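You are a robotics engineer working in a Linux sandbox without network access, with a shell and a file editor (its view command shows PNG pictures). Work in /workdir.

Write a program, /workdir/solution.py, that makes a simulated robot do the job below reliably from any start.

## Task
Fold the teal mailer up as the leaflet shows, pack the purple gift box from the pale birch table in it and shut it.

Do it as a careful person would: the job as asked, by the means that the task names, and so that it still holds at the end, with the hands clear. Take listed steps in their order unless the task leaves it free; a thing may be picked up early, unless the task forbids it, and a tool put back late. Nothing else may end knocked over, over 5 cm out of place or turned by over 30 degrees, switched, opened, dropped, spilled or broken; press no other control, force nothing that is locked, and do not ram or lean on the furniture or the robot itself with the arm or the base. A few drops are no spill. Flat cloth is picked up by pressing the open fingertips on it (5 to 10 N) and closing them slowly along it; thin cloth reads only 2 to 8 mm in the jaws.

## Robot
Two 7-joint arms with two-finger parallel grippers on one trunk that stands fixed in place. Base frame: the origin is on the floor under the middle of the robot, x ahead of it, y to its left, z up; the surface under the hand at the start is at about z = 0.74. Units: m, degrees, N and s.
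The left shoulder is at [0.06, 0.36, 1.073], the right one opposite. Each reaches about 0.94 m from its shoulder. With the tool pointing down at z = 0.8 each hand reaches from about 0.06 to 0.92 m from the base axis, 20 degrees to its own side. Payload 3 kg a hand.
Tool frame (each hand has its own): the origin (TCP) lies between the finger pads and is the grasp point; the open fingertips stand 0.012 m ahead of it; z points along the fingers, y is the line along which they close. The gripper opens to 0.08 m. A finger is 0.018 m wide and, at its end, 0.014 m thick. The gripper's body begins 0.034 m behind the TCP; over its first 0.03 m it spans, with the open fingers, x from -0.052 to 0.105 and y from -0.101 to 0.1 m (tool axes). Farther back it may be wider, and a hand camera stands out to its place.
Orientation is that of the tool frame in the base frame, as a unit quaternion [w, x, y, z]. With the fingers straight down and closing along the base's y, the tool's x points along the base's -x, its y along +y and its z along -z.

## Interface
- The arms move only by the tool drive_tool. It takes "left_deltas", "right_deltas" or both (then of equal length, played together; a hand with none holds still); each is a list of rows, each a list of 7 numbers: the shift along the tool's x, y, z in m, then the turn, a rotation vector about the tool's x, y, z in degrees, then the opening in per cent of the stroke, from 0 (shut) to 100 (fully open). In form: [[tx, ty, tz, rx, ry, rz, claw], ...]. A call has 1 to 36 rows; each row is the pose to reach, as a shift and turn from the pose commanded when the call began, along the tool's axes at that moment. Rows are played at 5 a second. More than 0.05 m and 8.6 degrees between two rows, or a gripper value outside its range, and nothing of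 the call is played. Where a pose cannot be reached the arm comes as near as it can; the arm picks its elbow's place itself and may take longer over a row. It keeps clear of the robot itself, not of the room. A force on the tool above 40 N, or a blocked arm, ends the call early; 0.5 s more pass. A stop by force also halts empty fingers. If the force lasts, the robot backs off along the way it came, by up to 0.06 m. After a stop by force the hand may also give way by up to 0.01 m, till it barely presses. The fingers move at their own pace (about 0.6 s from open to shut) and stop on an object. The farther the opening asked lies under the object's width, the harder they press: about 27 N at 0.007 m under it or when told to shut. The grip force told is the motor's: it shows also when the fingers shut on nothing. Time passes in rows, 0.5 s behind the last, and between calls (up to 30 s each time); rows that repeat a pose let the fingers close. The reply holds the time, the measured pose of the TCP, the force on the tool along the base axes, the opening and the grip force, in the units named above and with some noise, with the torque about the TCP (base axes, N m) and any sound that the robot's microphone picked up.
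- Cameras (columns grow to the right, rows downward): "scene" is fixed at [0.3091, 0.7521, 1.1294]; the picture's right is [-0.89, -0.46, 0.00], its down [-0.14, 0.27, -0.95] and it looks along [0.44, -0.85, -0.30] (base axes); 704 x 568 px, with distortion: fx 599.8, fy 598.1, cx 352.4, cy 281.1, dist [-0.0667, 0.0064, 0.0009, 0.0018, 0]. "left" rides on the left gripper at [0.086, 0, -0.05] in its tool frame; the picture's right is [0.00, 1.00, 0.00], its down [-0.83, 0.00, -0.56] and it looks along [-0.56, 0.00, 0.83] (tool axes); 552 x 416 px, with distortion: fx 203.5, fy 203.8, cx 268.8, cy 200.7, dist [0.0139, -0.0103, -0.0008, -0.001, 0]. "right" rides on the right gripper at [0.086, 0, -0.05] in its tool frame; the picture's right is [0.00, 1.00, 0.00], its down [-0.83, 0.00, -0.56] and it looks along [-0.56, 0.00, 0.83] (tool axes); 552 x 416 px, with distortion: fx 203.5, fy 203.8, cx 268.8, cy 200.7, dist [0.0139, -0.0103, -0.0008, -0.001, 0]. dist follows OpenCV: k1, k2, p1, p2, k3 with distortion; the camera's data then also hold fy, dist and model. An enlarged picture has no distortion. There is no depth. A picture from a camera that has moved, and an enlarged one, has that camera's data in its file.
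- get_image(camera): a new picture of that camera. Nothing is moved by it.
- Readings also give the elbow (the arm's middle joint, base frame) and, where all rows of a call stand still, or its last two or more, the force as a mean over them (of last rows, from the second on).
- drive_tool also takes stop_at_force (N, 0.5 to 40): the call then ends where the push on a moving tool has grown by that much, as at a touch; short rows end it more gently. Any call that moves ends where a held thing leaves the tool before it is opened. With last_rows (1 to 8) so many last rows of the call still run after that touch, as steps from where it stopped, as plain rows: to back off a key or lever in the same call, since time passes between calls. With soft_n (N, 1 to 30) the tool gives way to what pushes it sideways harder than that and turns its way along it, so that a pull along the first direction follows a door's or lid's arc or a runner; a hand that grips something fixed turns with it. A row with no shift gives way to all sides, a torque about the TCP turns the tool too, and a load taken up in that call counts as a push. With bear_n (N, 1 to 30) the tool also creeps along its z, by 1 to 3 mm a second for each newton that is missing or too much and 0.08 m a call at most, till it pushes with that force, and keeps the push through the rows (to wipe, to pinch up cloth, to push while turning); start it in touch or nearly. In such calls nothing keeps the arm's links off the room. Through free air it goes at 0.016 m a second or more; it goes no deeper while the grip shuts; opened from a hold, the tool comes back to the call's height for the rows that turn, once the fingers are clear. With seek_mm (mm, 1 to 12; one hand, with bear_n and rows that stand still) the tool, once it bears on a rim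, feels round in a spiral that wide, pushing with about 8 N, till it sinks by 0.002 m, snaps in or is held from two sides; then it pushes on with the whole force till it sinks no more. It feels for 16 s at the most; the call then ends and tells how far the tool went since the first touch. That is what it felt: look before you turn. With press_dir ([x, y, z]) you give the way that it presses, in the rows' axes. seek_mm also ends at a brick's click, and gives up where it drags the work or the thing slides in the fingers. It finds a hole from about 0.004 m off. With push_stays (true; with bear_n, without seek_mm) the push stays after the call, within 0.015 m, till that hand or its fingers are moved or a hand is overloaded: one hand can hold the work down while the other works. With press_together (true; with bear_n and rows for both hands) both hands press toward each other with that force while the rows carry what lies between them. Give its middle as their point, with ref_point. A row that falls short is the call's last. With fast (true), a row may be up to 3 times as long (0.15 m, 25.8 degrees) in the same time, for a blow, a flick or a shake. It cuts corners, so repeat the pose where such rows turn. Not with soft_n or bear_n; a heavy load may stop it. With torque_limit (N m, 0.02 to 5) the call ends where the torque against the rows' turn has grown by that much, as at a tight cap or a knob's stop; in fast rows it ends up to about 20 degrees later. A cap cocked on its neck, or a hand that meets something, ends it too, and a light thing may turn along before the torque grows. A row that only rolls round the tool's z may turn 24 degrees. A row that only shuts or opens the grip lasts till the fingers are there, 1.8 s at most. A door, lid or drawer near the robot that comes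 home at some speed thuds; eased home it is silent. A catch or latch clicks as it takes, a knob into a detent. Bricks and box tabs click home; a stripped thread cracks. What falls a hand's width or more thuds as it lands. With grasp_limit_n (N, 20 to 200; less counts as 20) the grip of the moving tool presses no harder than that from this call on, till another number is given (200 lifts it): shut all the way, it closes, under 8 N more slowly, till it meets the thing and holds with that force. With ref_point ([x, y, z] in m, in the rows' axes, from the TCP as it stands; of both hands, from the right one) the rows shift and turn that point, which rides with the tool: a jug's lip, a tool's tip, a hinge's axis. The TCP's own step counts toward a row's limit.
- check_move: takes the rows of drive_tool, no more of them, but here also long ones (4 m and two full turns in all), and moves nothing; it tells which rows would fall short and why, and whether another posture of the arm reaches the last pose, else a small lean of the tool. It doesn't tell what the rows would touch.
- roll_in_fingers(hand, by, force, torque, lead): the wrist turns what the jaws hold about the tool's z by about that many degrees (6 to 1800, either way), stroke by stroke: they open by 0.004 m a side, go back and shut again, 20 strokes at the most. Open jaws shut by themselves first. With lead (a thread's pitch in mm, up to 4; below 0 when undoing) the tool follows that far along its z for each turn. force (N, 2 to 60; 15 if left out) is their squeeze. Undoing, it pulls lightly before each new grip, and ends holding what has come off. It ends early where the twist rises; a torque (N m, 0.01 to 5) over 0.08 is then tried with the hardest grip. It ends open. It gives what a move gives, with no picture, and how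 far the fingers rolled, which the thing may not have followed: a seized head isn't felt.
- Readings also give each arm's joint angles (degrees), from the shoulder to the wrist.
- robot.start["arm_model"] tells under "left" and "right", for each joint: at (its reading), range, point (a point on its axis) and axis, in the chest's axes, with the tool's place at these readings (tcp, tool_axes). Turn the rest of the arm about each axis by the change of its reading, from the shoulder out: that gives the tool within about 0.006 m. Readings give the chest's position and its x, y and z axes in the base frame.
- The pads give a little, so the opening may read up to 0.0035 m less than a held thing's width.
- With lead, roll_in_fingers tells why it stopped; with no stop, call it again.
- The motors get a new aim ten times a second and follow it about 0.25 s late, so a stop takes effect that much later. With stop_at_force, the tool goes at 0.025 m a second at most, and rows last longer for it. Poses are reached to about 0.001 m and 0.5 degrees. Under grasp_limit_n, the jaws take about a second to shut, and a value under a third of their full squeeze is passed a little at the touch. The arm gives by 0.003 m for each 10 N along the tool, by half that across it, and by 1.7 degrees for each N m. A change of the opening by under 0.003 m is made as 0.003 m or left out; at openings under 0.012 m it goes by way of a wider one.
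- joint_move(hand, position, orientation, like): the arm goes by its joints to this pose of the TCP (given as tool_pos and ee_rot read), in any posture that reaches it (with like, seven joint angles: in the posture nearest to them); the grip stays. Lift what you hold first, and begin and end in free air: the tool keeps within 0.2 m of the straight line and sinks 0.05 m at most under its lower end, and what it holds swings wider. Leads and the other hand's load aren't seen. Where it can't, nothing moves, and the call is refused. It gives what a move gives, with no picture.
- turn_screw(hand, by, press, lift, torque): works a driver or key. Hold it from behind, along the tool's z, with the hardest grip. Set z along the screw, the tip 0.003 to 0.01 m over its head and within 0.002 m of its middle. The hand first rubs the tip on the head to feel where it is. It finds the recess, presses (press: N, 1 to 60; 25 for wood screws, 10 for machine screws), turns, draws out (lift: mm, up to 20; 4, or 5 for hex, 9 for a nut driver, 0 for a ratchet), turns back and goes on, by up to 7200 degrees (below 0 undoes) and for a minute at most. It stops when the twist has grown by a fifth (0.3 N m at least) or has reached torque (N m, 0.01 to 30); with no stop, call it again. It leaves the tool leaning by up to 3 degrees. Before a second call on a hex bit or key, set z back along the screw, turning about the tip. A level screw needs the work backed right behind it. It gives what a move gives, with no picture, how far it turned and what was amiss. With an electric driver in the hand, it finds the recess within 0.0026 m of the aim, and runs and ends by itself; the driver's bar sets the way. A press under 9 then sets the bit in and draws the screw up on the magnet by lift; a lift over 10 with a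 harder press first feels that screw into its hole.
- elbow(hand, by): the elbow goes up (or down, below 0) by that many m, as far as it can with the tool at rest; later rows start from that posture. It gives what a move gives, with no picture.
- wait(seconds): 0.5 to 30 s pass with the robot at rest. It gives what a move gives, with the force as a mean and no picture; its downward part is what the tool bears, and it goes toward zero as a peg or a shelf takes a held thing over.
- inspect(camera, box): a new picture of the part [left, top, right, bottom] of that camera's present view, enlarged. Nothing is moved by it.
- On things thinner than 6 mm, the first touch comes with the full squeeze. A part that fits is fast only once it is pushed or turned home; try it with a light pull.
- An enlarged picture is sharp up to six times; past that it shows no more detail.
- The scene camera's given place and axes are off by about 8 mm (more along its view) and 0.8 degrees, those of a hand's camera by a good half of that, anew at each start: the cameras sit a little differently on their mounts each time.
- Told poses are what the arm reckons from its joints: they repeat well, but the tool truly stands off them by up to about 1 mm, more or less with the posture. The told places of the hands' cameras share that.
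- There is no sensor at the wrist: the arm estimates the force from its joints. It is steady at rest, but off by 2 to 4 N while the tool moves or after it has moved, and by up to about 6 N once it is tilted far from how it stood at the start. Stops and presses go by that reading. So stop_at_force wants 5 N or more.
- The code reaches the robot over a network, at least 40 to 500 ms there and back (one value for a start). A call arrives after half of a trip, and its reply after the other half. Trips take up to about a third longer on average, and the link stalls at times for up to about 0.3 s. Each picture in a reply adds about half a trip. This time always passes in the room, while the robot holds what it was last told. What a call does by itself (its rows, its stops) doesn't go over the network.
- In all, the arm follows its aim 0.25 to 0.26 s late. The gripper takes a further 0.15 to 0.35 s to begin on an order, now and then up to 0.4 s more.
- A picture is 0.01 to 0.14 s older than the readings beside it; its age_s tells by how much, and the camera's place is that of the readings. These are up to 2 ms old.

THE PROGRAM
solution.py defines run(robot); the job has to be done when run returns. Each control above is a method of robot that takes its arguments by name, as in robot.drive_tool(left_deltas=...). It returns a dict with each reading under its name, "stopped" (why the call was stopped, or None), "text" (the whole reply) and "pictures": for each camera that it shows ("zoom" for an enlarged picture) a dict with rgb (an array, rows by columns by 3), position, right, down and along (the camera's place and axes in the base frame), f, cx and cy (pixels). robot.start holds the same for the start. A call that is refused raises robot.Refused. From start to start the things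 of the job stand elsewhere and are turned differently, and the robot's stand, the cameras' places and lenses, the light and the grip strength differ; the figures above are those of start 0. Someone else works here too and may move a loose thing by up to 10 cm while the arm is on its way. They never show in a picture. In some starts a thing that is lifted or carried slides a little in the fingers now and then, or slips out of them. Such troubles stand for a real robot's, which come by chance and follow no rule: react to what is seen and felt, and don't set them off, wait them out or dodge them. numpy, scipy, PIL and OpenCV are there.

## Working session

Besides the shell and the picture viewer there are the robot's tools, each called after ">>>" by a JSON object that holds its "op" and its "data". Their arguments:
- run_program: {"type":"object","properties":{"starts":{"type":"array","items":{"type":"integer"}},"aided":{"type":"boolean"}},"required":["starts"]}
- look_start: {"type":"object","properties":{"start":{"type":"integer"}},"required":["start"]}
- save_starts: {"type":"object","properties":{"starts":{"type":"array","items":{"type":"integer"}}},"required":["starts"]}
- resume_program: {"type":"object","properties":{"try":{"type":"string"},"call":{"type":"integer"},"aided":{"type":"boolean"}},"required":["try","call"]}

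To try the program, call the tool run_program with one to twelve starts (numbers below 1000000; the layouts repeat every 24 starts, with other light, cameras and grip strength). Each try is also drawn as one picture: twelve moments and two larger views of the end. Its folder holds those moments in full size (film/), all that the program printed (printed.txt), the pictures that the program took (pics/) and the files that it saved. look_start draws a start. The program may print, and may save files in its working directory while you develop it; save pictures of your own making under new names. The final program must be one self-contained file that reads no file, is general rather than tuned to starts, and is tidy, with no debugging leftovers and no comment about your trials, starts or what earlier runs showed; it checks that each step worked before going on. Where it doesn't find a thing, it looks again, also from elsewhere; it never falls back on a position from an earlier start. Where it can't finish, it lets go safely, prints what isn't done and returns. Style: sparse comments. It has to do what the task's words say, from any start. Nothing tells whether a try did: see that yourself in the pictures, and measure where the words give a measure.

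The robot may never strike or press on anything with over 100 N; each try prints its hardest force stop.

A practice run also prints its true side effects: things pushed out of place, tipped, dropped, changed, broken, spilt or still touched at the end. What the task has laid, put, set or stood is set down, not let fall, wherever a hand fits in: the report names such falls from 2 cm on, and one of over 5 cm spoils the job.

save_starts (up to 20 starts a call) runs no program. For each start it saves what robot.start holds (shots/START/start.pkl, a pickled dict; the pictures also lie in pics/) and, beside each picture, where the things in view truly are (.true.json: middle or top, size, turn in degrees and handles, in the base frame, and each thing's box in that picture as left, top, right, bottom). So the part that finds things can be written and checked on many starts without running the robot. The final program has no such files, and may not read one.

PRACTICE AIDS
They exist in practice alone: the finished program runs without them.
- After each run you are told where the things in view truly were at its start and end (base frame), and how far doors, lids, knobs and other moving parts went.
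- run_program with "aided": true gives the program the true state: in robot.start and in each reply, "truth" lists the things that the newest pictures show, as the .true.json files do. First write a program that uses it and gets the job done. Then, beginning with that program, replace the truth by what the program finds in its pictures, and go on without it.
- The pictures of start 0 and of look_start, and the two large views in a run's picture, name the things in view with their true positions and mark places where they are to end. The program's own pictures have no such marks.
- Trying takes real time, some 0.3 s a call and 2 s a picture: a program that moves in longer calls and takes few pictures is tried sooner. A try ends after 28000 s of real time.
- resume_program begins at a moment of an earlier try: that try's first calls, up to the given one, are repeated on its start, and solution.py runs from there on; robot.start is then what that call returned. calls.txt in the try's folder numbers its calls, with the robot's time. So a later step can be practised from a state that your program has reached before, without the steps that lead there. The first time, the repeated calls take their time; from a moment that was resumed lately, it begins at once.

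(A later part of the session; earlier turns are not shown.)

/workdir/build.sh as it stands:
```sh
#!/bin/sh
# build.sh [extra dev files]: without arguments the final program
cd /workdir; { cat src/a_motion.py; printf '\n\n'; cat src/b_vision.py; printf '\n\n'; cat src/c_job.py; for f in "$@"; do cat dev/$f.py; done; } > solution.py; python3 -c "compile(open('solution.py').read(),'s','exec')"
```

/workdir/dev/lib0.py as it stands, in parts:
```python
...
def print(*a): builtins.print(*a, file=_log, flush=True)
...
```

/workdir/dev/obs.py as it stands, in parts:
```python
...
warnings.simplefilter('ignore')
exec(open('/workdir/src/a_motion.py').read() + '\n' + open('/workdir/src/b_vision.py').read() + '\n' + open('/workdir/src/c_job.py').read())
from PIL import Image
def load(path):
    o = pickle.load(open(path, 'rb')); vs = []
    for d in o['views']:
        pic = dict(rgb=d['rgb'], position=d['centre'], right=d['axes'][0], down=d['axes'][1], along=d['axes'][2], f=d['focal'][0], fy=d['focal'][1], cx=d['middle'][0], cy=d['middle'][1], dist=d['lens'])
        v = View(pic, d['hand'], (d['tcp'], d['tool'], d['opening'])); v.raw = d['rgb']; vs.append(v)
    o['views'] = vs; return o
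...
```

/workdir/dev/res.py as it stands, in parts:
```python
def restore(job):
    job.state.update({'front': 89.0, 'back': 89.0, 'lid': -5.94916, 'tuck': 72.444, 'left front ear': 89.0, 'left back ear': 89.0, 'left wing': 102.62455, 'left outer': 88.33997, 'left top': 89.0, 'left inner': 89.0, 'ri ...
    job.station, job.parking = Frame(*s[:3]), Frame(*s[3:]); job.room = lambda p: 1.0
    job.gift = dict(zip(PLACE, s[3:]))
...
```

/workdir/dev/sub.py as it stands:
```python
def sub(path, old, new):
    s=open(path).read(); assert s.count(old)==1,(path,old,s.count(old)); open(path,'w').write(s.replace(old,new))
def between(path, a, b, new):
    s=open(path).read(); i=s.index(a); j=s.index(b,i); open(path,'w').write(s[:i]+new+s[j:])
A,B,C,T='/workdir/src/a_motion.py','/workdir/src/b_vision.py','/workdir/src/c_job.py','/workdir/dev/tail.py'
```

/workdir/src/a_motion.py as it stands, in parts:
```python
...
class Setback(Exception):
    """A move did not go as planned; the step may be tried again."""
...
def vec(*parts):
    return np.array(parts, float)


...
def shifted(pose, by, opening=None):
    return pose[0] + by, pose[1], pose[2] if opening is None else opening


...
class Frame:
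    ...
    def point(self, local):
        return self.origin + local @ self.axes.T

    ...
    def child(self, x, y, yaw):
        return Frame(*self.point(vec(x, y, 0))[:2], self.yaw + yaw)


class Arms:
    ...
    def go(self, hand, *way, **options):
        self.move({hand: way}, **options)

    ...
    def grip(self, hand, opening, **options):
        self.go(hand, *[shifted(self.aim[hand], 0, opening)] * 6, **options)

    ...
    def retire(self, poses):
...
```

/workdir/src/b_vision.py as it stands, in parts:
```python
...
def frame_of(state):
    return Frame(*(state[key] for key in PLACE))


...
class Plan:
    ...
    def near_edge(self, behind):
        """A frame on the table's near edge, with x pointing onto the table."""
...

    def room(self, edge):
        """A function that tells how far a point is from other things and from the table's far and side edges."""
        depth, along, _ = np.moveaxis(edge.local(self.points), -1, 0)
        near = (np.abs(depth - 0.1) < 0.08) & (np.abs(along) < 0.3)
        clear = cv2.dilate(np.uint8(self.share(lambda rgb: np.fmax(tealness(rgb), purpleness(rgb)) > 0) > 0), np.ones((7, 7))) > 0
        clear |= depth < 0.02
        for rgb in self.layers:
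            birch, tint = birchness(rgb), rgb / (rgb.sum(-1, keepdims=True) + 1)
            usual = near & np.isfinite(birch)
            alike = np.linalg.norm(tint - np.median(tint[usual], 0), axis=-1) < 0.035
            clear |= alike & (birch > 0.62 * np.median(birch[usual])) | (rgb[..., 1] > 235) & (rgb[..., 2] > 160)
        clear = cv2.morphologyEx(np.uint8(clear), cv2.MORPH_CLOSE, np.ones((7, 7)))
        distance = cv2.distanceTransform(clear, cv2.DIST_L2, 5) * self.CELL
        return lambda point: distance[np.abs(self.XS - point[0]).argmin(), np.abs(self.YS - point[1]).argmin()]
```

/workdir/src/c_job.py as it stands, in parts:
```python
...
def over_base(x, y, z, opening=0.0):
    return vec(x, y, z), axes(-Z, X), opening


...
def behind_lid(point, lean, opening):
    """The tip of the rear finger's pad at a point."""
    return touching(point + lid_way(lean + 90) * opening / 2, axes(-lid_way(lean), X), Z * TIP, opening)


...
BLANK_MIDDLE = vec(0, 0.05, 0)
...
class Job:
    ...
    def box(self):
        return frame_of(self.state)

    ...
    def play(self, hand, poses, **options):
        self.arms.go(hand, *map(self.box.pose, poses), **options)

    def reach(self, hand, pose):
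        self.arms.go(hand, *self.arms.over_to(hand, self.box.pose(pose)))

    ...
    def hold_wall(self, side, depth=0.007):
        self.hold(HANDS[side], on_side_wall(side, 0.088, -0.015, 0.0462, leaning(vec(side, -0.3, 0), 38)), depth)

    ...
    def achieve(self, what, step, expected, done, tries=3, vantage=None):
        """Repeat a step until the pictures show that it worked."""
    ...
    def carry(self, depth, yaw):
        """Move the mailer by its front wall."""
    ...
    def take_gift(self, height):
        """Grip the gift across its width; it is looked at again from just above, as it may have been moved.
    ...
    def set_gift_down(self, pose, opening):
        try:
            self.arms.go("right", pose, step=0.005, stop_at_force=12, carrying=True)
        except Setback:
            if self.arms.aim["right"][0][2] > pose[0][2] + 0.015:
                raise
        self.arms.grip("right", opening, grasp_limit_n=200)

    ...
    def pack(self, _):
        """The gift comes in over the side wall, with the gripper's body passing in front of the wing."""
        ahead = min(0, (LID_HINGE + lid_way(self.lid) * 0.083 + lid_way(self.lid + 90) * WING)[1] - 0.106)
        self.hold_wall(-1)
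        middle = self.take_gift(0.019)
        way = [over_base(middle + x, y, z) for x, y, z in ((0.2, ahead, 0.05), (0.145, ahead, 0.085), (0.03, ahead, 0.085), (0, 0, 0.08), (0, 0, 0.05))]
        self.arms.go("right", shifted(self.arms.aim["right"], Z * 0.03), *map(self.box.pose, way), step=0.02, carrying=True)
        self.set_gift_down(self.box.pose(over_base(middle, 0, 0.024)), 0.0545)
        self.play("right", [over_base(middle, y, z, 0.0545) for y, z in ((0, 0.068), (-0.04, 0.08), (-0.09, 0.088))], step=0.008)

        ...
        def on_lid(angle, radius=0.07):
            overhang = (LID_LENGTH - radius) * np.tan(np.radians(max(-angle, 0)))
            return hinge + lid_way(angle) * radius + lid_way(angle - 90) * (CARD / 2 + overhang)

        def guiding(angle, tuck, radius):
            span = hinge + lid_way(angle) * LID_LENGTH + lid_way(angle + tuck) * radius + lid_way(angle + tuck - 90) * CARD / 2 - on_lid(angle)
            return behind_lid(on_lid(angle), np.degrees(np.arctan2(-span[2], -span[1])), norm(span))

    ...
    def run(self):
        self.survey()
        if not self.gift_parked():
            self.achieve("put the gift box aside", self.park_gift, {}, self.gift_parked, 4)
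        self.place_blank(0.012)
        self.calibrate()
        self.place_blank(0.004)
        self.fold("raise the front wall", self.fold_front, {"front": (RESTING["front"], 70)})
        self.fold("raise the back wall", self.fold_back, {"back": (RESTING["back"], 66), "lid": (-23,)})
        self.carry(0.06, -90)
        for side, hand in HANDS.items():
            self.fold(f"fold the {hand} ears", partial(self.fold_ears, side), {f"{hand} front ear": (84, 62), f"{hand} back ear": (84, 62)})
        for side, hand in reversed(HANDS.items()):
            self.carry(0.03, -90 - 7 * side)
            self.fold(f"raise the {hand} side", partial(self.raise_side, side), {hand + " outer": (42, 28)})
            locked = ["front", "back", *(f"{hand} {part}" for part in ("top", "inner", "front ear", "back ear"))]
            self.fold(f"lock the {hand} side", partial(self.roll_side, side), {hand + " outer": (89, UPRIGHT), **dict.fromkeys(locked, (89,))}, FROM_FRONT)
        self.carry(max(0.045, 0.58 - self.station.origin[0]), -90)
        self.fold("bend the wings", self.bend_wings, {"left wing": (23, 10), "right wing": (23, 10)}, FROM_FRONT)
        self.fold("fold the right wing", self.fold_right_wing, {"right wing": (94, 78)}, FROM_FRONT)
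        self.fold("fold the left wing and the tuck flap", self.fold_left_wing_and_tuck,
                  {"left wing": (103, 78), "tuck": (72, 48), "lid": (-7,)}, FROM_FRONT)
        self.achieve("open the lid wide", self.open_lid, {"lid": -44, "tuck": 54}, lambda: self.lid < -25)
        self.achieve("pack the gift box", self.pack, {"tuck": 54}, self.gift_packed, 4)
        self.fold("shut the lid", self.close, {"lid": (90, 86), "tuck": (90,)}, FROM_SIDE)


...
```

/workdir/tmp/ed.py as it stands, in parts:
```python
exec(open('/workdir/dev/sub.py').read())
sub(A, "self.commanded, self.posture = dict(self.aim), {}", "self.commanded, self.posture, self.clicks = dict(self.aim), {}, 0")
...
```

>>> {"op": "resume_program", "data": {"try": "076_start22", "call": 275, "aided": true}}

```text
start 22: the program ran to its end; ended at 859 s after 51 calls; force stops 0; side effects: none; picture: runs/078_start22/film.png
truly, at the start (base frame, m): teal mailer middle [0.719, 0.241, 0.741], turned -174.0 degrees; gift box middle [0.712, -0.061, 0.75], turned 170.0 degrees; teal mailer inside top [0.72, 0.237, 0.742], turned -174.0 degrees; gift box middle [0.79, -0.18, 0.75], turned 3.0 degrees; teal mailer right front ear middle [0.607, 0.301, 0.741], turned to -0.0 degrees (shut 90.0, open 0.0); teal mailer tuck flap middle [0.742, 0.028, 0.741], turned to -0.0 degrees (shut 90.0, open 0.0); teal mailer front wall middle [0.712, 0.313, 0.741], turned to 0.0 degrees (shut 90.0, open 0.0); teal mailer right outer wall middle [0.612, 0.229, 0.741], turned to -0.0 degrees (shut 90.0, open 0.0); teal mailer right wall top middle [0.588, 0.227, 0.741], turned to -0.0 degrees (shut 90.0, open 0.0); teal mailer right inner wall middle [0.564, 0.224, 0.741], turned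 to -0.0 degrees (shut 90.0, open 0.0); teal mailer right lid wing middle [0.642, 0.084, 0.741], turned to 0.0 degrees (shut 90.0, open 0.0); teal mailer lid middle [0.735, 0.097, 0.741], turned to -0.0 degrees (shut 90.0, open 0.0); teal mailer right back ear middle [0.622, 0.159, 0.741], turned to 0.0 degrees (shut 90.0, open 0.0); teal mailer left front ear middle [0.816, 0.323, 0.741], turned to -0.0 degrees (shut 90.0, open 0.0); teal mailer back wall middle [0.727, 0.168, 0.741], turned to -0.0 degrees (shut 90.0, open 0.0); gift box middle [0.79, 0.5, 0.75], turned 5.0 degrees
truly, at the end (base frame, m): teal mailer middle [0.628, -0.012, 0.741], turned -84.0 degrees; gift box middle [0.628, -0.014, 0.752], turned -85.0 degrees; teal mailer inside top [0.632, -0.011, 0.742], turned -84.0 degrees; teal mailer right wall top middle [0.636, -0.095, 0.785], turned to 87.8 degrees (shut 90.0, open 0.0); teal mailer left wall top middle [0.619, 0.072, 0.785], turned to 88.7 degrees (shut 90.0, open 0.0); teal mailer right outer wall middle [0.636, -0.097, 0.763], turned to 89.4 degrees (shut 90.0, open 0.0); teal mailer right lid wing middle [0.634, -0.088, 0.767], turned to 94.8 degrees (shut 90.0, open 0.0); teal mailer right inner wall middle [0.636, -0.092, 0.764], turned to 91.2 degrees (shut 90.0, open 0.0); teal mailer left outer wall middle [0.619, 0.074, 0.763], turned to 89.4 degrees (shut 90.0, open 0.0); teal mailer left inner wall middle [0.62, 0.069, 0.764], turned to 90.3 degrees (shut 90.0, open 0.0); teal mailer left lid wing middle [0.619, 0.062, 0.768], turned to 103.4 degrees (shut 90.0, open 0.0); gift box middle [0.79, -0.18, 0.75], turned 3.0 degrees; teal mailer lid middle [0.628, -0.012, 0.783], turned to 91.5 degrees (shut 90.0, open 0.0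); teal mailer front wall middle [0.577, -0.017, 0.763], turned to 89.4 degrees (shut 90.0, open 0.0); teal mailer tuck flap middle [0.579, -0.017, 0.762], turned to 87.9 degrees (shut 90.0, open 0.0); teal mailer back wall middle [0.678, -0.007, 0.763], turned to 90.9 degrees (shut 90.0, open 0.0)
truly, parts that move: teal mailer right front ear turns from 90 (shut) to 0 (open) degrees: -0 at the start, -8.9 to 141.2 on the way, 89.4 at the end; teal mailer tuck flap turns from 90 (shut) to 0 (open) degrees: -0 at the start, -0 to 125.7 on the way, 87.9 at the end; teal mailer front wall turns from 90 (shut) to 0 (open) degrees: 0 at the start, 0 to 141.7 on the way, 89.4 at the end; teal mailer right outer wall turns from 90 (shut) to 0 (open) degrees: -0 at the start, -0.1 to 90.6 on the way, 89.4 at the end; teal mailer right wall top turns from 90 (shut) to 0 (open) degrees: -0 at the start, -0.2 to 97.8 on the way, 87.8 at the end; teal mailer right inner wall turns from 90 (shut) to 0 (open) degrees: -0 at the start, -0 to 101.2 on the way, 91.2 at the end; teal mailer right lid wing turns from 90 (shut) to 0 (open) degrees: 0 at the start, -0.3 to 172 on the way, 94.8 at the end; teal mailer lid turns from 90 (shut) to 0 (open) degrees: -0 at the start, -79.7 to 91.5 on the way, 91.5 at the end
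Done 48 858.4
```

```bash
cd /workdir && cut -c1-210 runs/078_start22/log.txt | sed -e 's/q=\[[^]]*\]//g'
```

```text
#1 t=736.3 drive n=3 l p=[0.6205 0.2504 1.0408] F=[-1.2, -1.5, 0.4] w=0.0799 g=0.1  r p=[ 0.6211 -0.25    1.0398] F=[-0.2, 0.5, 0.8] w=0.0799 g=0.1 
#2 t=737.7 joint n=0 l p=[0.6214 0.2494 1.0398] F=[-1.4, -1.6, 0.4] w=0.0799 g=0.1  
#3 t=738.9 joint n=0 r p=[ 0.6203 -0.2501  1.04  ] F=[-0.1, 0.0, -0.9] w=0.0799 g=0.1  
== open the lid wide (call 3, t=738.9) STATE {'front': 89.0, 'back': 89.0, 'lid': -5.94916, 'tuck': 72.444, 'left front ear': 89.0, 'left back ear': 89.0, 'left wing': 102.62455, 'left outer': 88.33997, 'left t
#4 t=742.5 drive n=14 l p=[0.6029 0.0817 0.8004] F=[-1.6, -1.4, 2.3] w=0.0 g=29.5  
#5 t=744.5 drive n=6 l p=[0.6033 0.0811 0.7968] F=[-2.7, -1.9, 17.6] w=0.0 g=29.2  
#6 t=748.4 drive n=15 r p=[ 0.5298 -0.0214  0.8179] F=[0.2, -1.4, -0.6] w=0.0 g=27.0  
#7 t=753.8 drive n=23 r p=[ 0.6444 -0.0088  0.7583] F=[-3.0, -0.8, -0.3] w=0.0 g=26.8  
#8 t=761.5 wait n=0 l p=[0.6034 0.081  0.7965] F=[-1.5, -1.2, 17.7] w=0.0 g=29.4  r p=[ 0.6446 -0.0089  0.7588] F=[-3.2, -0.1, -0.1] w=0.0 g=26.7  
#9 t=766.1 drive n=19 r p=[ 0.5398 -0.0205  0.8287] F=[-0.6, -1.2, -1.2] w=0.0 g=27.0  
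#10 t=769.4 drive n=12 l p=[0.6208 0.2501 1.0397] F=[-1.7, -0.8, 0.6] w=0.0799 g=0.0  r p=[ 0.6207 -0.2503  1.0394] F=[-0.7, -1.3, 0.4] w=0.0799 g=0.0 q=[-73  71 100 122 -65  68 -
   look obs01 0.94 true=(0.629,-0.011,-84.0) err=(1.0,-0.2,0.3) tuc=58/57 lfe=89/89 lbe=89/89 lw=104/103 lo=89/88 lt=89/89 li=90/89 rfe=89/89 rbe=89/89 rw=95/95 ro=89/90 rt=88/89 ri=91/89
== pack the gift box (call 15, t=769.4) STATE {'front': 89.0, 'back': 89.0, 'lid': -45.31382, 'tuck': 57.32653, 'left front ear': 89.0, 'left back ear': 89.0, 'left wing': 102.62455, 'left outer': 88.33997, 'le
#16 t=776.0 drive n=14 l p=[0.6026 0.0807 0.8007] F=[-2.0, -2.2, 0.9] w=0.0 g=26.5  
#17 t=778.0 drive n=6 l p=[0.6026 0.0811 0.7967] F=[-3.1, -1.0, 18.5] w=0.0 g=26.7  
#18 t=781.6 drive n=14 r p=[ 0.6497 -0.3698  0.8048] F=[-0.2, -1.6, 1.7] w=0.07 g=0.1  
   gift obs02 [  0.6505  -0.3658 270.115 ] true {'x': 0.651, 'y': -0.367, 'yaw': -90.0, 'lift': -0.0004999999999999449}
#20 t=785.0 drive n=6 r p=[ 0.6501 -0.3659  0.7591] F=[-0.5, 0.0, -1.2] w=0.07 g=0.0  
#21 t=788.2 drive n=6 r p=[ 0.6504 -0.366   0.7593] F=[-0.2, 0.1, 1.0] w=0.05 g=17.5  
#22 t=793.8 drive n=24 r p=[ 0.63   -0.0113  0.7901] F=[-0.6, 0.4, -1.2] w=0.0499 g=17.4  
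#23 t=795.8 drive n=6 r p=[ 0.6297 -0.0111  0.7665] F=[-1.2, -3.4, 5.2] w=0.0499 g=17.5  
#24 t=798.4 drive n=6 r p=[ 0.6298 -0.0109  0.7665] F=[-0.5, -1.3, 0.1] w=0.0549 g=0.0  
#25 t=803.0 drive n=19 r p=[ 0.5403 -0.0208  0.828 ] F=[0.9, -2.3, -2.2] w=0.0549 g=0.1  
#26 t=806.3 drive n=12 l p=[0.6204 0.2495 1.04  ] F=[-1.4, -1.5, 1.2] w=0.0797 g=0.0  r p=[ 0.6212 -0.2507  1.0397] F=[-1.3, 0.1, 1.0] w=0.0799 g=0.0 q=[-72  75 101 121 -68  72 -1
   look obs03 0.94 true=(0.629,-0.011,-84.0) err=(1.4,-0.4,0.4) tuc=58/57 lfe=89/89 lbe=89/89 lw=103/103 lo=89/88 lt=89/89 li=90/89 rfe=89/89 rbe=89/89 rw=95/95 ro=89/90 rt=88/89 ri=91/89
   gift obs04 [  0.631   -0.0113 276.2903] true {'x': 0.63, 'y': -0.012, 'yaw': -84.0, 'lift': 0.0015000000000000568}
== shut the lid (call 33, t=806.3) STATE {'front': 89.0, 'back': 89.0, 'lid': -45.86967, 'tuck': 57.26075, 'left front ear': 89.0, 'left back ear': 89.0, 'left wing': 102.62455, 'left outer': 88.33997, 'left to
#34 t=814.2 drive n=14 l p=[0.6031 0.0811 0.8004] F=[-1.2, -0.5, 1.6] w=0.0 g=29.5  
#35 t=816.2 drive n=6 l p=[0.603  0.0804 0.7968] F=[-2.1, -2.0, 18.8] w=0.0 g=29.6  
#36 t=820.0 drive n=15 r p=[ 0.7337 -0.0195  0.8473] F=[-2.3, -1.4, 0.1] w=0.0749 g=0.0  
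#37 t=826.0 drive n=26 r p=[ 0.5904 -0.0363  0.8413] F=[0.7, -2.0, 1.2] w=0.0749 g=0.1  
#38 t=833.0 drive n=31 r p=[ 0.5981 -0.0349  0.8127] F=[-0.3, -0.4, 1.8] w=0.0301 g=2.3  
#39 t=835.4 drive n=8 r p=[ 0.5856 -0.0363  0.8101] F=[1.0, -0.7, -0.4] w=0.0605 g=0.2  
#40 t=837.1 drive n=5 l p=[0.5905 0.1095 0.828 ] F=[-2.0, -1.8, 1.2] w=0.0 g=29.8  
#41 t=840.4 drive n=12 r p=[ 0.5854 -0.0367  0.7951] F=[-3.6, -1.2, 4.9] w=0.0601 g=0.2  
#42 t=848.1 wait n=0 l p=[0.5905 0.1093 0.8278] F=[-2.0, -1.7, 1.1] w=0.0 g=29.6  r p=[ 0.5855 -0.0366  0.7951] F=[-3.7, -0.9, 4.7] w=0.0601 g=0.1  
#43 t=851.5 drive n=12 l p=[0.6204 0.2493 1.0399] F=[-2.3, 0.0, -0.3] w=0.0796 g=0.0  r p=[ 0.6207 -0.2505  1.0399] F=[-1.5, -0.5, 0.1] w=0.0799 g=0.1 q=[-72  75 101 121 -68  71 -
#46 t=854.8 drive n=5 l p=[0.6209 0.1605 0.8748] F=[-0.8, -1.1, 1.0] w=0.0796 g=0.1  
#48 t=858.4 drive n=8 l p=[0.6213 0.2502 1.0403] F=[-1.5, -1.2, 0.9] w=0.0796 g=0.0  r p=[ 0.6205 -0.2502  1.04  ] F=[-2.1, -0.8, 1.2] w=0.0799 g=0.0 q=[-72  75 101 122 -68  71 -1
   look obs05 0.92 true=(0.628,-0.012,-84.0) err=(0.6,-0.6,-0.4) fro=89/89 bac=91/89 lid=92/89 tuc=88/90 lfe=89/89 lbe=89/89 lw=103/103 lo=89/88 lt=89/89 li=90/89 rfe=89/89 rbe=89/89 rw=95/95 ro=89/90 rt=88/89 
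```

```bash
cd /workdir && for r in 076_start19 076_start8; do grep -B5 -A5 "passed its limit" runs/$r/log.txt | sed -e 's/q=\[[^]]*\]//g; s/ l p=[^r]* r / +l r /' | cut -c1-190; echo; done; echo; for f in runs/07[56]*/log.txt; do awk '/^== lock/{on=1; printf "%s ", $4} /^   look/{if(on) print ""; on=0} on && /drive/ {n=split($0,a," w="); split(a[n],b," "); if (b[1]+0<0.0095 && b[1]+0>0.003) printf "(%s %s)", b[1], b[2]; if ($0 ~ /click/) printf "CLICK"; if ($0 ~ /left the tool/) printf "[L]"; if ($0 ~ /passed its/) printf "[40]" }' $f; done
```

```text
#160 t=395.2 drive n=18 r p=[ 0.4776 -0.2125  0.7813] F=[-0.5, -1.7, 1.3] w=0.0294 g=0.1  
#161 t=402.1 drive n=31 r p=[ 0.4943 -0.0717  0.7891] F=[0.6, -1.4, 2.4] w=0.0294 g=0.2  
#162 t=406.6 drive n=21 r p=[ 0.4955 -0.0818  0.7649] F=[-0.2, -0.7, -1.4] w=0.0135 g=1.2  stopped in row 18 (right hand): the held thing left the tool; the commanded pose is now the measure
#163 t=408.1 drive n=4 +l r p=[ 0.4984 -0.0826  0.7658] F=[-0.2, -0.3, -0.7] w=0.0132 g=0.0  
#164 t=409.9 drive n=4 r p=[ 0.499  -0.0837  0.7657] F=[-0.8, -3.0, -0.6] w=0.0075 g=2.4  
#165 t=412.5 drive n=8 r p=[ 0.499  -0.0843  0.7603] F=[0.0, -1.8, -1.4] w=0.0072 g=1.8  stopped in row 8 (right hand): the force on the tool passed its limit at 40 N (the readings are from 
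#166 t=414.3 drive n=6 +l r p=[ 0.4985 -0.0821  0.7659] F=[0.1, -0.5, -2.5] w=0.0132 g=0.2  
#167 t=416.6 drive n=8 r p=[ 0.4983 -0.0817  0.7596] F=[-0.7, -0.8, 10.9] w=0.0135 g=0.9  
#168 t=418.8 drive n=8 r p=[ 0.4984 -0.0821  0.7664] F=[0.0, -1.7, -2.0] w=0.0132 g=0.1  heard: click
#169 t=420.4 drive n=5 r p=[ 0.4987 -0.0826  0.7721] F=[-0.2, 1.1, -1.7] w=0.03 g=0.1  
#170 t=424.3 drive n=16 +l r p=[ 0.5193 -0.25    1.0402] F=[-1.0, 1.0, -0.2] w=0.0801 g=0.0  

#160 t=429.1 drive n=8 r p=[ 0.6489 -0.0851  0.7604] F=[-2.7, -6.5, 9.5] w=0.0073 g=3.1  
#161 t=431.5 drive n=8 r p=[ 0.648  -0.0841  0.7674] F=[-0.7, -0.8, -0.1] w=0.0133 g=0.1  
#162 t=433.9 drive n=8 r p=[ 0.6482 -0.0827  0.76  ] F=[-2.7, -0.9, 7.0] w=0.0135 g=0.7  
#163 t=436.3 drive n=8 r p=[ 0.6476 -0.0836  0.7673] F=[-0.5, -0.1, -0.5] w=0.0133 g=0.0  
#164 t=438.8 drive n=4 r p=[ 0.6485 -0.0846  0.7674] F=[-2.2, -3.3, 0.6] w=0.0064 g=30.5  
#165 t=441.0 drive n=9 r p=[ 0.6479 -0.084   0.7603] F=[-2.5, -3.5, 2.4] w=0.0074 g=2.3  stopped in row 7 (right hand): the force on the tool passed its limit at 40 N (the readings are from 
#166 t=443.1 drive n=6 +l r p=[ 0.6476 -0.0831  0.7649] F=[-0.3, 0.9, -1.2] w=0.0133 g=0.1  
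#167 t=445.7 drive n=9 r p=[ 0.6477 -0.0821  0.7591] F=[-5.3, -1.7, 16.5] w=0.0133 g=0.1  heard: click
#168 t=447.4 drive n=5 r p=[ 0.6472 -0.0833  0.7716] F=[-1.1, -0.8, 0.3] w=0.0302 g=0.0  
#169 t=451.6 drive n=16 +l r p=[ 0.6691 -0.2493  1.0391] F=[-1.6, -1.4, 1.0] w=0.08 g=0.1  
#170 t=453.1 joint n=0 l p=[0.6689 0.2499 1.0407] F=[-0.3, -0.1, -0.8] w=0.08 g=0.0  


right [L](0.0064 g=5.2)(0.0064 g=6.0)CLICK
left [L](0.0068 g=4.7)(0.0072 g=4.6)CLICK
right (0.0068 g=7.5)(0.0076 g=0.6)CLICK[L](0.0079 g=2.7)
left (0.0068 g=14.2)[L](0.0072 g=1.7)(0.0072 g=2.1)CLICK
right [L](0.0065 g=4.6)(0.0065 g=5.4)CLICK
left [L](0.0071 g=2.1)(0.0074 g=2.5)CLICK
right [L][L](0.0063 g=40.2)(0.0063 g=39.7)[40](0.007 g=2.6)(0.0078 g=6.0)CLICK
left [L](0.0067 g=6.5)(0.0074 g=1.6)CLICK[L]
right [L](0.0067 g=5.0)(0.007 g=6.1)CLICK
left (0.0067 g=16.4)(0.007 g=16.9)CLICK
right (0.007 g=0.4)(0.0074 g=2.9)(0.0073 g=0.3)(0.0082 g=6.0)(0.007 g=2.1)(0.0078 g=4.7)CLICK
left [L][L](0.0062 g=38.6)CLICK[L]
right [L](0.0065 g=3.0)(0.0065 g=2.1)[L](0.0071 g=4.6)(0.0068 g=1.6)(0.0075 g=4.7)CLICK
left [L](0.0068 g=2.3)(0.0071 g=3.7)CLICK
right [L](0.0075 g=2.4)(0.0072 g=1.8)[40]CLICK
left [L](0.0072 g=2.8)(0.0072 g=2.5)CLICK
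right (0.0061 g=25.3)(0.0078 g=3.0)(0.0064 g=2.3)(0.0072 g=4.7)CLICK
left [L](0.007 g=3.7)(0.007 g=4.4)CLICK
right [L](0.0063 g=33.1)(0.0072 g=3.6)CLICK
left [L](0.007 g=1.4)[L](0.0064 g=30.2)CLICK
right [L](0.007 g=2.1)(0.0072 g=2.9)CLICK
left [L](0.0067 g=4.9)(0.0068 g=5.2)CLICK
right [L](0.007 g=3.0)(0.007 g=3.4)CLICK
left [L](0.007 g=3.0)(0.0073 g=3.3)CLICK
right [L](0.0072 g=2.5)(0.0073 g=3.1)(0.0064 g=30.5)(0.0074 g=2.3)[40]CLICK
left [L](0.0066 g=18.9)(0.0078 g=0.7)[L]CLICK
```

```bash
cd /workdir && python3 - <<'EOF'
exec(open('/workdir/dev/sub.py').read())
sub(C, "self.carry(max(0.045, 0.58 - self.station.origin[0]), -90)", "self.carry(np.clip(0.66 - self.station.origin[0], 0.045, 0.1), -90)")
sub(C, "over_base(middle, 0, 0.024)", "over_base(middle, 0, 0.025)")
sub(C, '{"lid": -44, "tuck": 54}', '{"lid": -45, "tuck": 57}')
sub(C, 'self.pack, {"tuck": 54}', 'self.pack, {"tuck": 57}')
sub(C, "pose[0][2] + 0.015:", "pose[0][2] + 0.012:")
EOF
./build.sh tail; for x in 0.48 0.53 0.58 0.63; do echo == $x; python3 dev/dry.py $x 0.0 wing lid pack & python3 dev/dry.py $x 0.06 wing lid pack > tmp/d2.txt; wait; cat tmp/d2.txt; done
```

```text
== 0.48
bend the wings             n=111
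fold the right wing        n=145 yel=22(r50body)
fold the left wing and the n=221 hh=7(148cam/blk)
open the lid wide          n=92
pack the gift box          n=111 table=24(r36f+)
shut the lid               n=142
bend the wings             n=111
fold the right wing        n=145 yel=22(r50body)
fold the left wing and the n=221 hh=7(148cam/blk)
open the lid wide          n=92
pack the gift box          n=111 table=24(r34f-)
shut the lid               n=142
== 0.53
bend the wings             n=111
fold the right wing        n=145 yel=22(r50body)
fold the left wing and the n=221 hh=7(148cam/blk)
open the lid wide          n=92
pack the gift box          n=111 table=24(r36f+)
shut the lid               n=142
bend the wings             n=111
fold the right wing        n=145 yel=22(r50body)
fold the left wing and the n=221 hh=7(148cam/blk)
open the lid wide          n=92
pack the gift box          n=111 table=24(r34f-)
shut the lid               n=142
== 0.58
bend the wings             n=111
fold the right wing        n=145 yel=16(r50body)
fold the left wing and the n=221 hh=7(148cam/blk)
open the lid wide          n=92
pack the gift box          n=111 table=24(r36f+)
shut the lid               n=141
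bend the wings             n=111
fold the right wing        n=145 yel=16(r50body)
fold the left wing and the n=221 hh=7(148cam/blk)
open the lid wide          n=92
pack the gift box          n=111 table=24(r34f-)
shut the lid               n=141 ik=-14(r27)
== 0.63
bend the wings             n=111
fold the right wing        n=145 yel=16(r50body)
fold the left wing and the n=221 hh=7(148cam/blk)
open the lid wide          n=92
pack the gift box          n=111 table=24(r36f+)
shut the lid               n=142
bend the wings             n=111
fold the right wing        n=145 yel=16(r50body)
fold the left wing and the n=221 ik=-8(r111) hh=7(148cam/blk)
open the lid wide          n=92
pack the gift box          n=111 table=24(r36f+)
shut the lid               n=142 ik=-44(r28) lim=0(r27j4)
```

```bash
cd /workdir && grep -h "^   station.*true edge" runs/06[4-9]*/log.txt runs/07[0-6]*/log.txt | awk '{print $0}' | sed -e 's/parking.*//' | sed -e 's/\[/ /; s/\]/ /' | awk '{printf "%.2f %.2f\n", $2, $3}' | sort | uniq -c
python3 - <<'EOF'
exec(open('/workdir/dev/sub.py').read())
between(C, '''        self.reach("right", behind_lid(on_lid(self.lid, 0.088)''', '''        way = [guiding(60, 35''', '''        swinging = [behind_lid(on_lid(angle, np.interp(angle, [10, 45], [0.088, 0.07])), np.interp(angle, [-45, -10, 30, 60], [15, 0, 0, -14]), 0.075)
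                    for angle in np.linspace(self.lid, 60, 28)]
        self.reach("right", shifted(swinging[0], Y * 0.012))
        self.play("right", swinging)
''')
EOF
./build.sh tail; for x in 0.58 0.63; do echo == $x; python3 dev/dry.py $x 0.02 tuck shut & python3 dev/dry.py $x 0.06 tuck shut > tmp/d2.txt; wait; cat tmp/d2.txt; done
```

```text
      1 0.47 0.00
     11 0.48 0.00
      1 0.48 0.05
      9 0.53 0.00
      1 0.53 0.05
      1 0.53 0.07
      1 0.53 0.10
      2 0.58 0.00
      2 0.63 0.00
== 0.58
fold the left wing and the n=221 hh=7(148cam/blk)
shut the lid               n=144
fold the left wing and the n=221 hh=7(148cam/blk)
shut the lid               n=144
== 0.63
fold the left wing and the n=221 hh=7(148cam/blk)
shut the lid               n=145
fold the left wing and the n=221 ik=-8(r111) hh=7(148cam/blk)
shut the lid               n=145
```

```bash
cd /workdir && grep "^   station.*true edge" runs/06[4-9]*/log.txt runs/07[0-6]*/log.txt | cut -c1-140 | awk '$4>0.03 || $5>0.03 && $5<0.5'; cat dev/t_room.py; python3 - <<'EOF'
import json,glob
for s in range(24):
    fs=glob.glob(f'/workdir/shots/{s}/pics/*scene.true.json')
    if not fs: print(s,'-'); continue
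    T=json.load(open(fs[0])); T=T if isinstance(T,list) else T.get('things',T)
    print(s,[(t['centre'][0],t['centre'][1]) for t in T if t['name']=='gift box' and t['yaw'] in (3.0,5.0)],end='; ')
EOF
```

```text
runs/065_start10/log.txt:   station [0.5321 0.07   0.74  ] -7.951386703658792e-15 true edge 0.53 parking [ 0.6071 -0.31    0.74  ] gift {'x'
runs/068_start10/log.txt:   station [0.5321 0.1    0.74  ] -7.951386703658792e-15 true edge 0.53 parking [ 0.6071 -0.28    0.74  ] gift {'x'
runs/069_start6/log.txt:   station [0.4776 0.05   0.74  ] 0.5729386976834785 true edge 0.48 parking [ 0.5563 -0.3192  0.74  ] gift {'x': np.
runs/075_start15/log.txt:   station [0.5277 0.05   0.74  ] -7.951386703658792e-15 true edge 0.53 parking [ 0.6027 -0.32    0.74  ] gift {'x'
exec(open('/workdir/dev/obs.py').read().split("if __name__")[0])
ims=[]
for r in sys.argv[1:]:
    o=load(f'/workdir/runs/{r}/obs01.pkl'); plan=Plan(o['views'],{}); edge=plan.near_edge(frame_of(o['got']).point(BLANK_MIDDLE)[0])
    room=plan.room(edge); D=[c.cell_contents for c in room.__closure__ if isinstance(c.cell_contents,np.ndarray)][0]
    im=np.nan_to_num(np.nanmean(plan.layers,0)).astype(np.uint8); im2=im.copy(); im2[D==0]=im2[D==0]//2+np.uint8([120,0,0])
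    ims.append(np.hstack([im[::-1,::-1],im2[::-1,::-1]]))
    print(r,[round(float(room(edge.child(0,y,0).point(vec(0.1,0.05,0)))),3) for y in np.arange(0,0.17,0.02)])
Image.fromarray(np.vstack(ims)).save('/workdir/tmp/m.png')
0 [(0.69, -0.28), (0.69, 0.4)]; 1 [(0.79, -0.18), (0.79, 0.5)]; 2 [(0.69, 0.45)]; 3 [(0.74, -0.28), (0.74, 0.4)]; 4 [(0.69, -0.28), (0.69, 0.4)]; 5 [(0.69, 0.35), (0.69, -0.33)]; 6 [(0.69, -0.13), (0.69, 0.55)]; 7 [(0.74, -0.33), (0.74, 0.35)]; 8 [(0.84, -0.23)]; 9 [(0.74, -0.18)]; 10 [(0.74, -0.18)]; 11 [(0.74, -0.33), (0.74, 0.35)]; 12 [(0.69, 0.35), (0.69, -0.33)]; 13 [(0.74, 0.35), (0.74, -0.33)]; 14 [(0.74, 0.45), (0.74, -0.23)]; 15 [(0.74, -0.13)]; 16 [(0.74, -0.28)]; 17 [(0.69, 0.4), (0.69, -0.28)]; 18 [(0.69, -0.18), (0.69, 0.5)]; 19 [(0.69, -0.18), (0.69, 0.5)]; 20 [(0.69, 0.45), (0.69, -0.23)]; 21 [(0.69, -0.28)]; 22 [(0.79, -0.18), (0.79, 0.5)]; 23 [(0.69, -0.23), (0.69, 0.45)]; 
```

```bash
cd /workdir && python3 dev/t_room.py 068_start10 076_start22 075_start15 2>&1 | tail -5
```

```text
068_start10 [0.169, 0.173, 0.179, 0.191, 0.203, 0.216, 0.229, 0.245, 0.261]
076_start22 [0.216, 0.236, 0.256, 0.276, 0.296, 0.316, 0.31, 0.29, 0.27]
075_start15 [0.17, 0.189, 0.209, 0.229, 0.249, 0.269, 0.289, 0.309, 0.325]
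```

View /workdir/tmp/m.png

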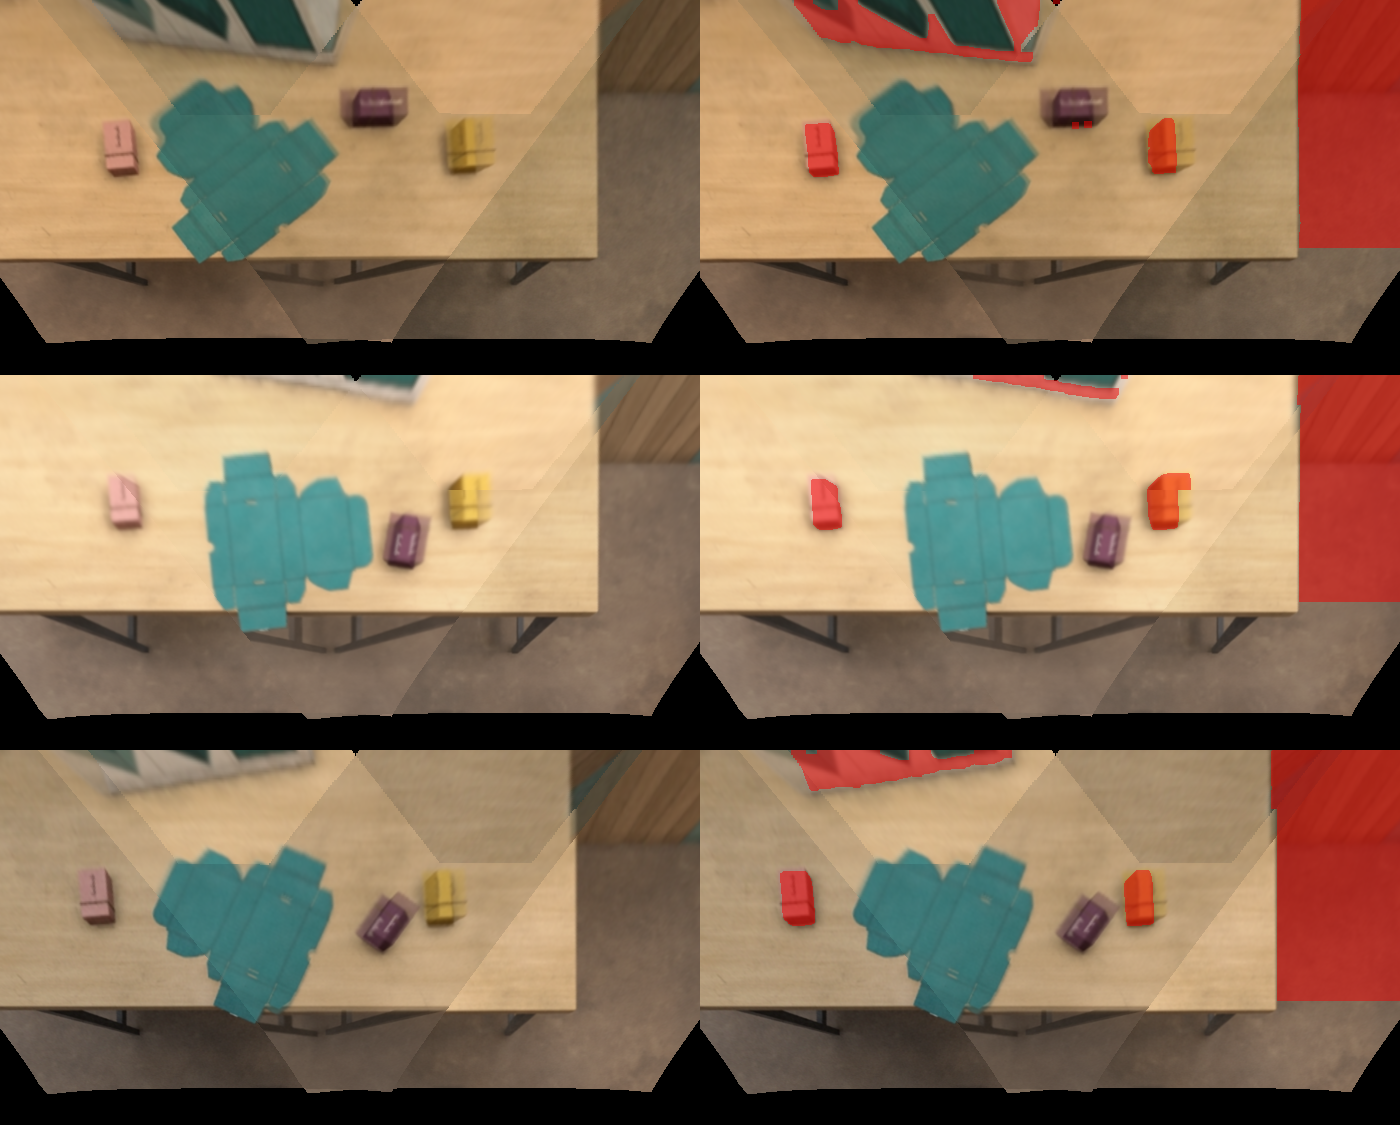

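```bash
cd /workdir && cat > tmp/r.py <<'EOF'
exec(open('/workdir/dev/obs.py').read().split("if __name__")[0])
import json, inspect as _i
src=open('/workdir/src/b_vision.py').read(); body=src[src.index('    def room(self'):]
F={}
for k in (7,9,11):
    ns=dict(globals()); exec('class P(Plan):\n'+body.replace('cv2.MORPH_CLOSE, np.ones((7, 7))',f'cv2.MORPH_CLOSE, np.ones(({k}, {k}))'),ns); F[k]=ns['P']
Y_={0:-.28,1:-.18,2:-.23,3:-.28,4:-.28,5:-.33,6:-.13,7:-.33,8:-.23,9:-.18,10:-.18,11:-.33,12:-.33,13:-.33,14:-.23,15:-.13,16:-.28,17:-.28,18:-.18,19:-.18,20:-.23,21:-.28,22:-.18,23:-.23}
seen=set()
for p in sorted(glob.glob('/workdir/runs/0[67]*/obs01.pkl'),reverse=True):
    s=int(p.split('start')[1].split('/')[0])
    if s in seen: continue
    o=load(p)
    if o['kind']!='survey': continue
    seen.add(s); out=[]
    for k,P in F.items():
        plan=P(o['views'],{}); edge=plan.near_edge(frame_of(o['got']).point(BLANK_MIDDLE)[0]); room=plan.room(edge)
        y=max(np.arange(0,0.17,0.01),key=lambda y:min(room(edge.child(0,y,0).point(vec(0.1,0.05,0))),0.21))
        out.append(f"{y:.2f}/{room(edge.point(vec(0.21,Y_[s]+0.025,0))):.3f}/{room(edge.point(vec(0.21,Y_[s]+0.68-0.025,0))):.3f}")
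    print(s,*out,end=' || ' if len(seen)%2 else '\n')
EOF
python3 tmp/r.py
```

```text
8 0.00/0.000/0.008 0.00/0.000/0.008 0.00/0.000/0.008 || 23 0.00/0.000/0.000 0.00/0.000/0.000 0.00/0.000/0.000
22 0.00/0.000/0.000 0.00/0.000/0.000 0.00/0.000/0.000 || 21 0.00/0.000/0.006 0.00/0.000/0.006 0.00/0.000/0.006
20 0.00/0.000/0.000 0.00/0.000/0.000 0.00/0.000/0.000 || 19 0.00/0.000/0.002 0.00/0.000/0.002 0.00/0.000/0.002
11 0.00/0.000/0.006 0.00/0.000/0.006 0.00/0.000/0.006 || 7 0.00/0.000/0.004 0.00/0.000/0.004 0.00/0.000/0.004
18 0.00/0.000/0.000 0.00/0.000/0.000 0.00/0.000/0.000 || 17 0.00/0.007/0.004 0.00/0.007/0.004 0.00/0.007/0.004
16 0.00/0.008/0.010 0.00/0.008/0.010 0.00/0.008/0.020 || 15 0.05/0.000/0.000 0.05/0.000/0.000 0.05/0.000/0.000
14 0.00/0.002/0.004 0.00/0.002/0.004 0.00/0.002/0.004 || 9 0.00/0.000/0.000 0.00/0.000/0.000 0.00/0.000/0.000
13 0.00/0.000/0.002 0.00/0.000/0.002 0.00/0.000/0.002 || 12 0.00/0.000/0.004 0.00/0.000/0.004 0.00/0.000/0.004
0 0.00/0.006/0.008 0.00/0.006/0.008 0.00/0.006/0.008 || 6 0.05/0.000/0.000 0.05/0.000/0.000 0.05/0.000/0.000
5 0.00/0.000/0.000 0.00/0.000/0.000 0.00/0.000/0.000 || 1 0.00/0.000/0.000 0.00/0.000/0.000 0.00/0.000/0.000
4 0.00/0.000/0.000 0.00/0.000/0.000 0.00/0.000/0.000 || 3 0.00/0.010/0.002 0.00/0.010/0.002 0.00/0.010/0.002
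2 0.00/0.012/0.000 0.00/0.012/0.000 0.00/0.012/0.000 || 10 0.10/0.000/0.000 0.00/0.000/0.000 0.00/0.000/0.000
```

```bash
cd /workdir && python3 - <<'EOF'
exec(open('/workdir/dev/sub.py').read())
sub(B, "cv2.morphologyEx(np.uint8(clear), cv2.MORPH_CLOSE, np.ones((7, 7)))", "cv2.morphologyEx(np.uint8(clear), cv2.MORPH_CLOSE, np.ones((9, 9)))")
EOF
cat > dev/x.py <<'EOF'
def main(job):
    restore(job); job.arms.retire(job.viewpoints)
    job.achieve("open the lid wide", job.open_lid, {"lid": -45, "tuck": 57}, lambda: job.lid < -25)
    for x in DROPS:
        def step(n):
            if n: return job.pack(n)
            job.hold_wall(-1); job.take_gift(0.019)
            job.arms.go("right", shifted(job.arms.aim["right"], Z * 0.03), *map(job.box.pose, [over_base(0.2, -0.02, 0.05), over_base(0.145, -0.02, 0.085), over_base(x, -0.02, 0.085)]), step=0.02, carrying=True)
            job.arms.grip("right", 0.056, grasp_limit_n=200); raise Setback("test drop")
        job.achieve("pack the gift box", step, {"tuck": 57}, job.gift_packed, 3)
DROPS = [0.11]
EOF
./build.sh tail res x
```

```text
(no output)
```

>>> {"op": "resume_program", "data": {"try": "076_start22", "call": 275, "aided": true}}

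```text
start 22: the program ran to its end; ended at 844 s after 52 calls; force stops 0; side effects: none; picture: runs/079_start22/film.png
truly, at the start (base frame, m): teal mailer middle [0.719, 0.241, 0.741], turned -174.0 degrees; gift box middle [0.712, -0.061, 0.75], turned 170.0 degrees; teal mailer inside top [0.72, 0.237, 0.742], turned -174.0 degrees; gift box middle [0.79, -0.18, 0.75], turned 3.0 degrees; teal mailer right front ear middle [0.607, 0.301, 0.741], turned to -0.0 degrees (shut 90.0, open 0.0); teal mailer tuck flap middle [0.742, 0.028, 0.741], turned to -0.0 degrees (shut 90.0, open 0.0); teal mailer front wall middle [0.712, 0.313, 0.741], turned to 0.0 degrees (shut 90.0, open 0.0); teal mailer right outer wall middle [0.612, 0.229, 0.741], turned to -0.0 degrees (shut 90.0, open 0.0); teal mailer right wall top middle [0.588, 0.227, 0.741], turned to -0.0 degrees (shut 90.0, open 0.0); teal mailer right inner wall middle [0.564, 0.224, 0.741], turned to -0.0 degrees (shut 90.0, open 0.0); teal mailer right lid wing middle [0.642, 0.084, 0.741], turned to 0.0 degrees (shut 90.0, open 0.0); teal mailer lid middle [0.735, 0.097, 0.741], turned to -0.0 degrees (shut 90.0, open 0.0); teal mailer right back ear middle [0.622, 0.159, 0.741], turned to 0.0 degrees (shut 90.0, open 0.0); teal mailer left front ear middle [0.816, 0.323, 0.741], turned to -0.0 degrees (shut 90.0, open 0.0); teal mailer back wall middle [0.727, 0.168, 0.741], turned to -0.0 degrees (shut 90.0, open 0.0); gift box middle [0.79, 0.5, 0.75], turned 5.0 degrees
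truly, at the end (base frame, m): teal mailer middle [0.631, -0.003, 0.741], turned -81.0 degrees; gift box middle [0.632, -0.005, 0.752], turned -80.0 degrees; teal mailer inside top [0.635, -0.002, 0.742], turned -81.0 degrees; teal mailer left lid wing middle [0.698, 0.083, 0.831], turned to 103.4 degrees (shut 90.0, open 0.0); teal mailer right lid wing middle [0.722, -0.065, 0.831], turned to 94.8 degrees (shut 90.0, open 0.0); teal mailer right wall top middle [0.644, -0.085, 0.785], turned to 87.8 degrees (shut 90.0, open 0.0); teal mailer left wall top middle [0.617, 0.08, 0.785], turned to 88.7 degrees (shut 90.0, open 0.0); teal mailer tuck flap middle [0.752, 0.017, 0.87], turned to 58.1 degrees (shut 90.0, open 0.0); teal mailer right front ear middle [0.616, -0.09, 0.761], turned to 89.4 degrees (shut 90.0, open 0.0); teal mailer right outer wall middle [0.645, -0.088, 0.763], turned to 89.4 degrees (shut 90.0, open 0.0); teal mailer right inner wall middle [0.644, -0.082, 0.764], turned to 91.2 degrees (shut 90.0, open 0.0); teal mailer left outer wall middle [0.617, 0.082, 0.763], turned to 89.4 degrees (shut 90.0, open 0.0); teal mailer left inner wall middle [0.617, 0.077, 0.764], turned to 90.3 degrees (shut 90.0, open 0.0); teal mailer lid middle [0.718, 0.012, 0.818], turned to -47.6 degrees (shut 90.0, open 0.0); gift box middle [0.79, -0.18, 0.75], turned 3.0 degrees; teal mailer front wall middle [0.58, -0.011, 0.763], turned to 90.0 degrees (shut 90.0, open 0.0)
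truly, parts that move: teal mailer right front ear turns from 90 (shut) to 0 (open) degrees: -0 at the start, -0 to 89.4 on the way, 89.4 at the end; teal mailer tuck flap turns from 90 (shut) to 0 (open) degrees: -0 at the start, -0 to 72.7 on the way, 58.1 at the end; teal mailer front wall turns from 90 (shut) to 0 (open) degrees: 0 at the start, 0 to 90 on the way, 90 at the end; teal mailer right outer wall turns from 90 (shut) to 0 (open) degrees: -0 at the start, -0 to 89.4 on the way, 89.4 at the end; teal mailer right wall top turns from 90 (shut) to 0 (open) degrees: -0 at the start, -0 to 87.8 on the way, 87.8 at the end; teal mailer right inner wall turns from 90 (shut) to 0 (open) degrees: -0 at the start, -0 to 91.2 on the way, 91.2 at the end; teal mailer right lid wing turns from 90 (shut) to 0 (open) degrees: 0 at the start, 0 to 94.9 on the way, 94.8 at the end; teal mailer lid turns from 90 (shut) to 0 (open) degrees: -0 at the start, -79.8 to -0 on the way, -47.6 at the end
Setback while trying to pack the gift box: test drop
Done 49 840.4
```

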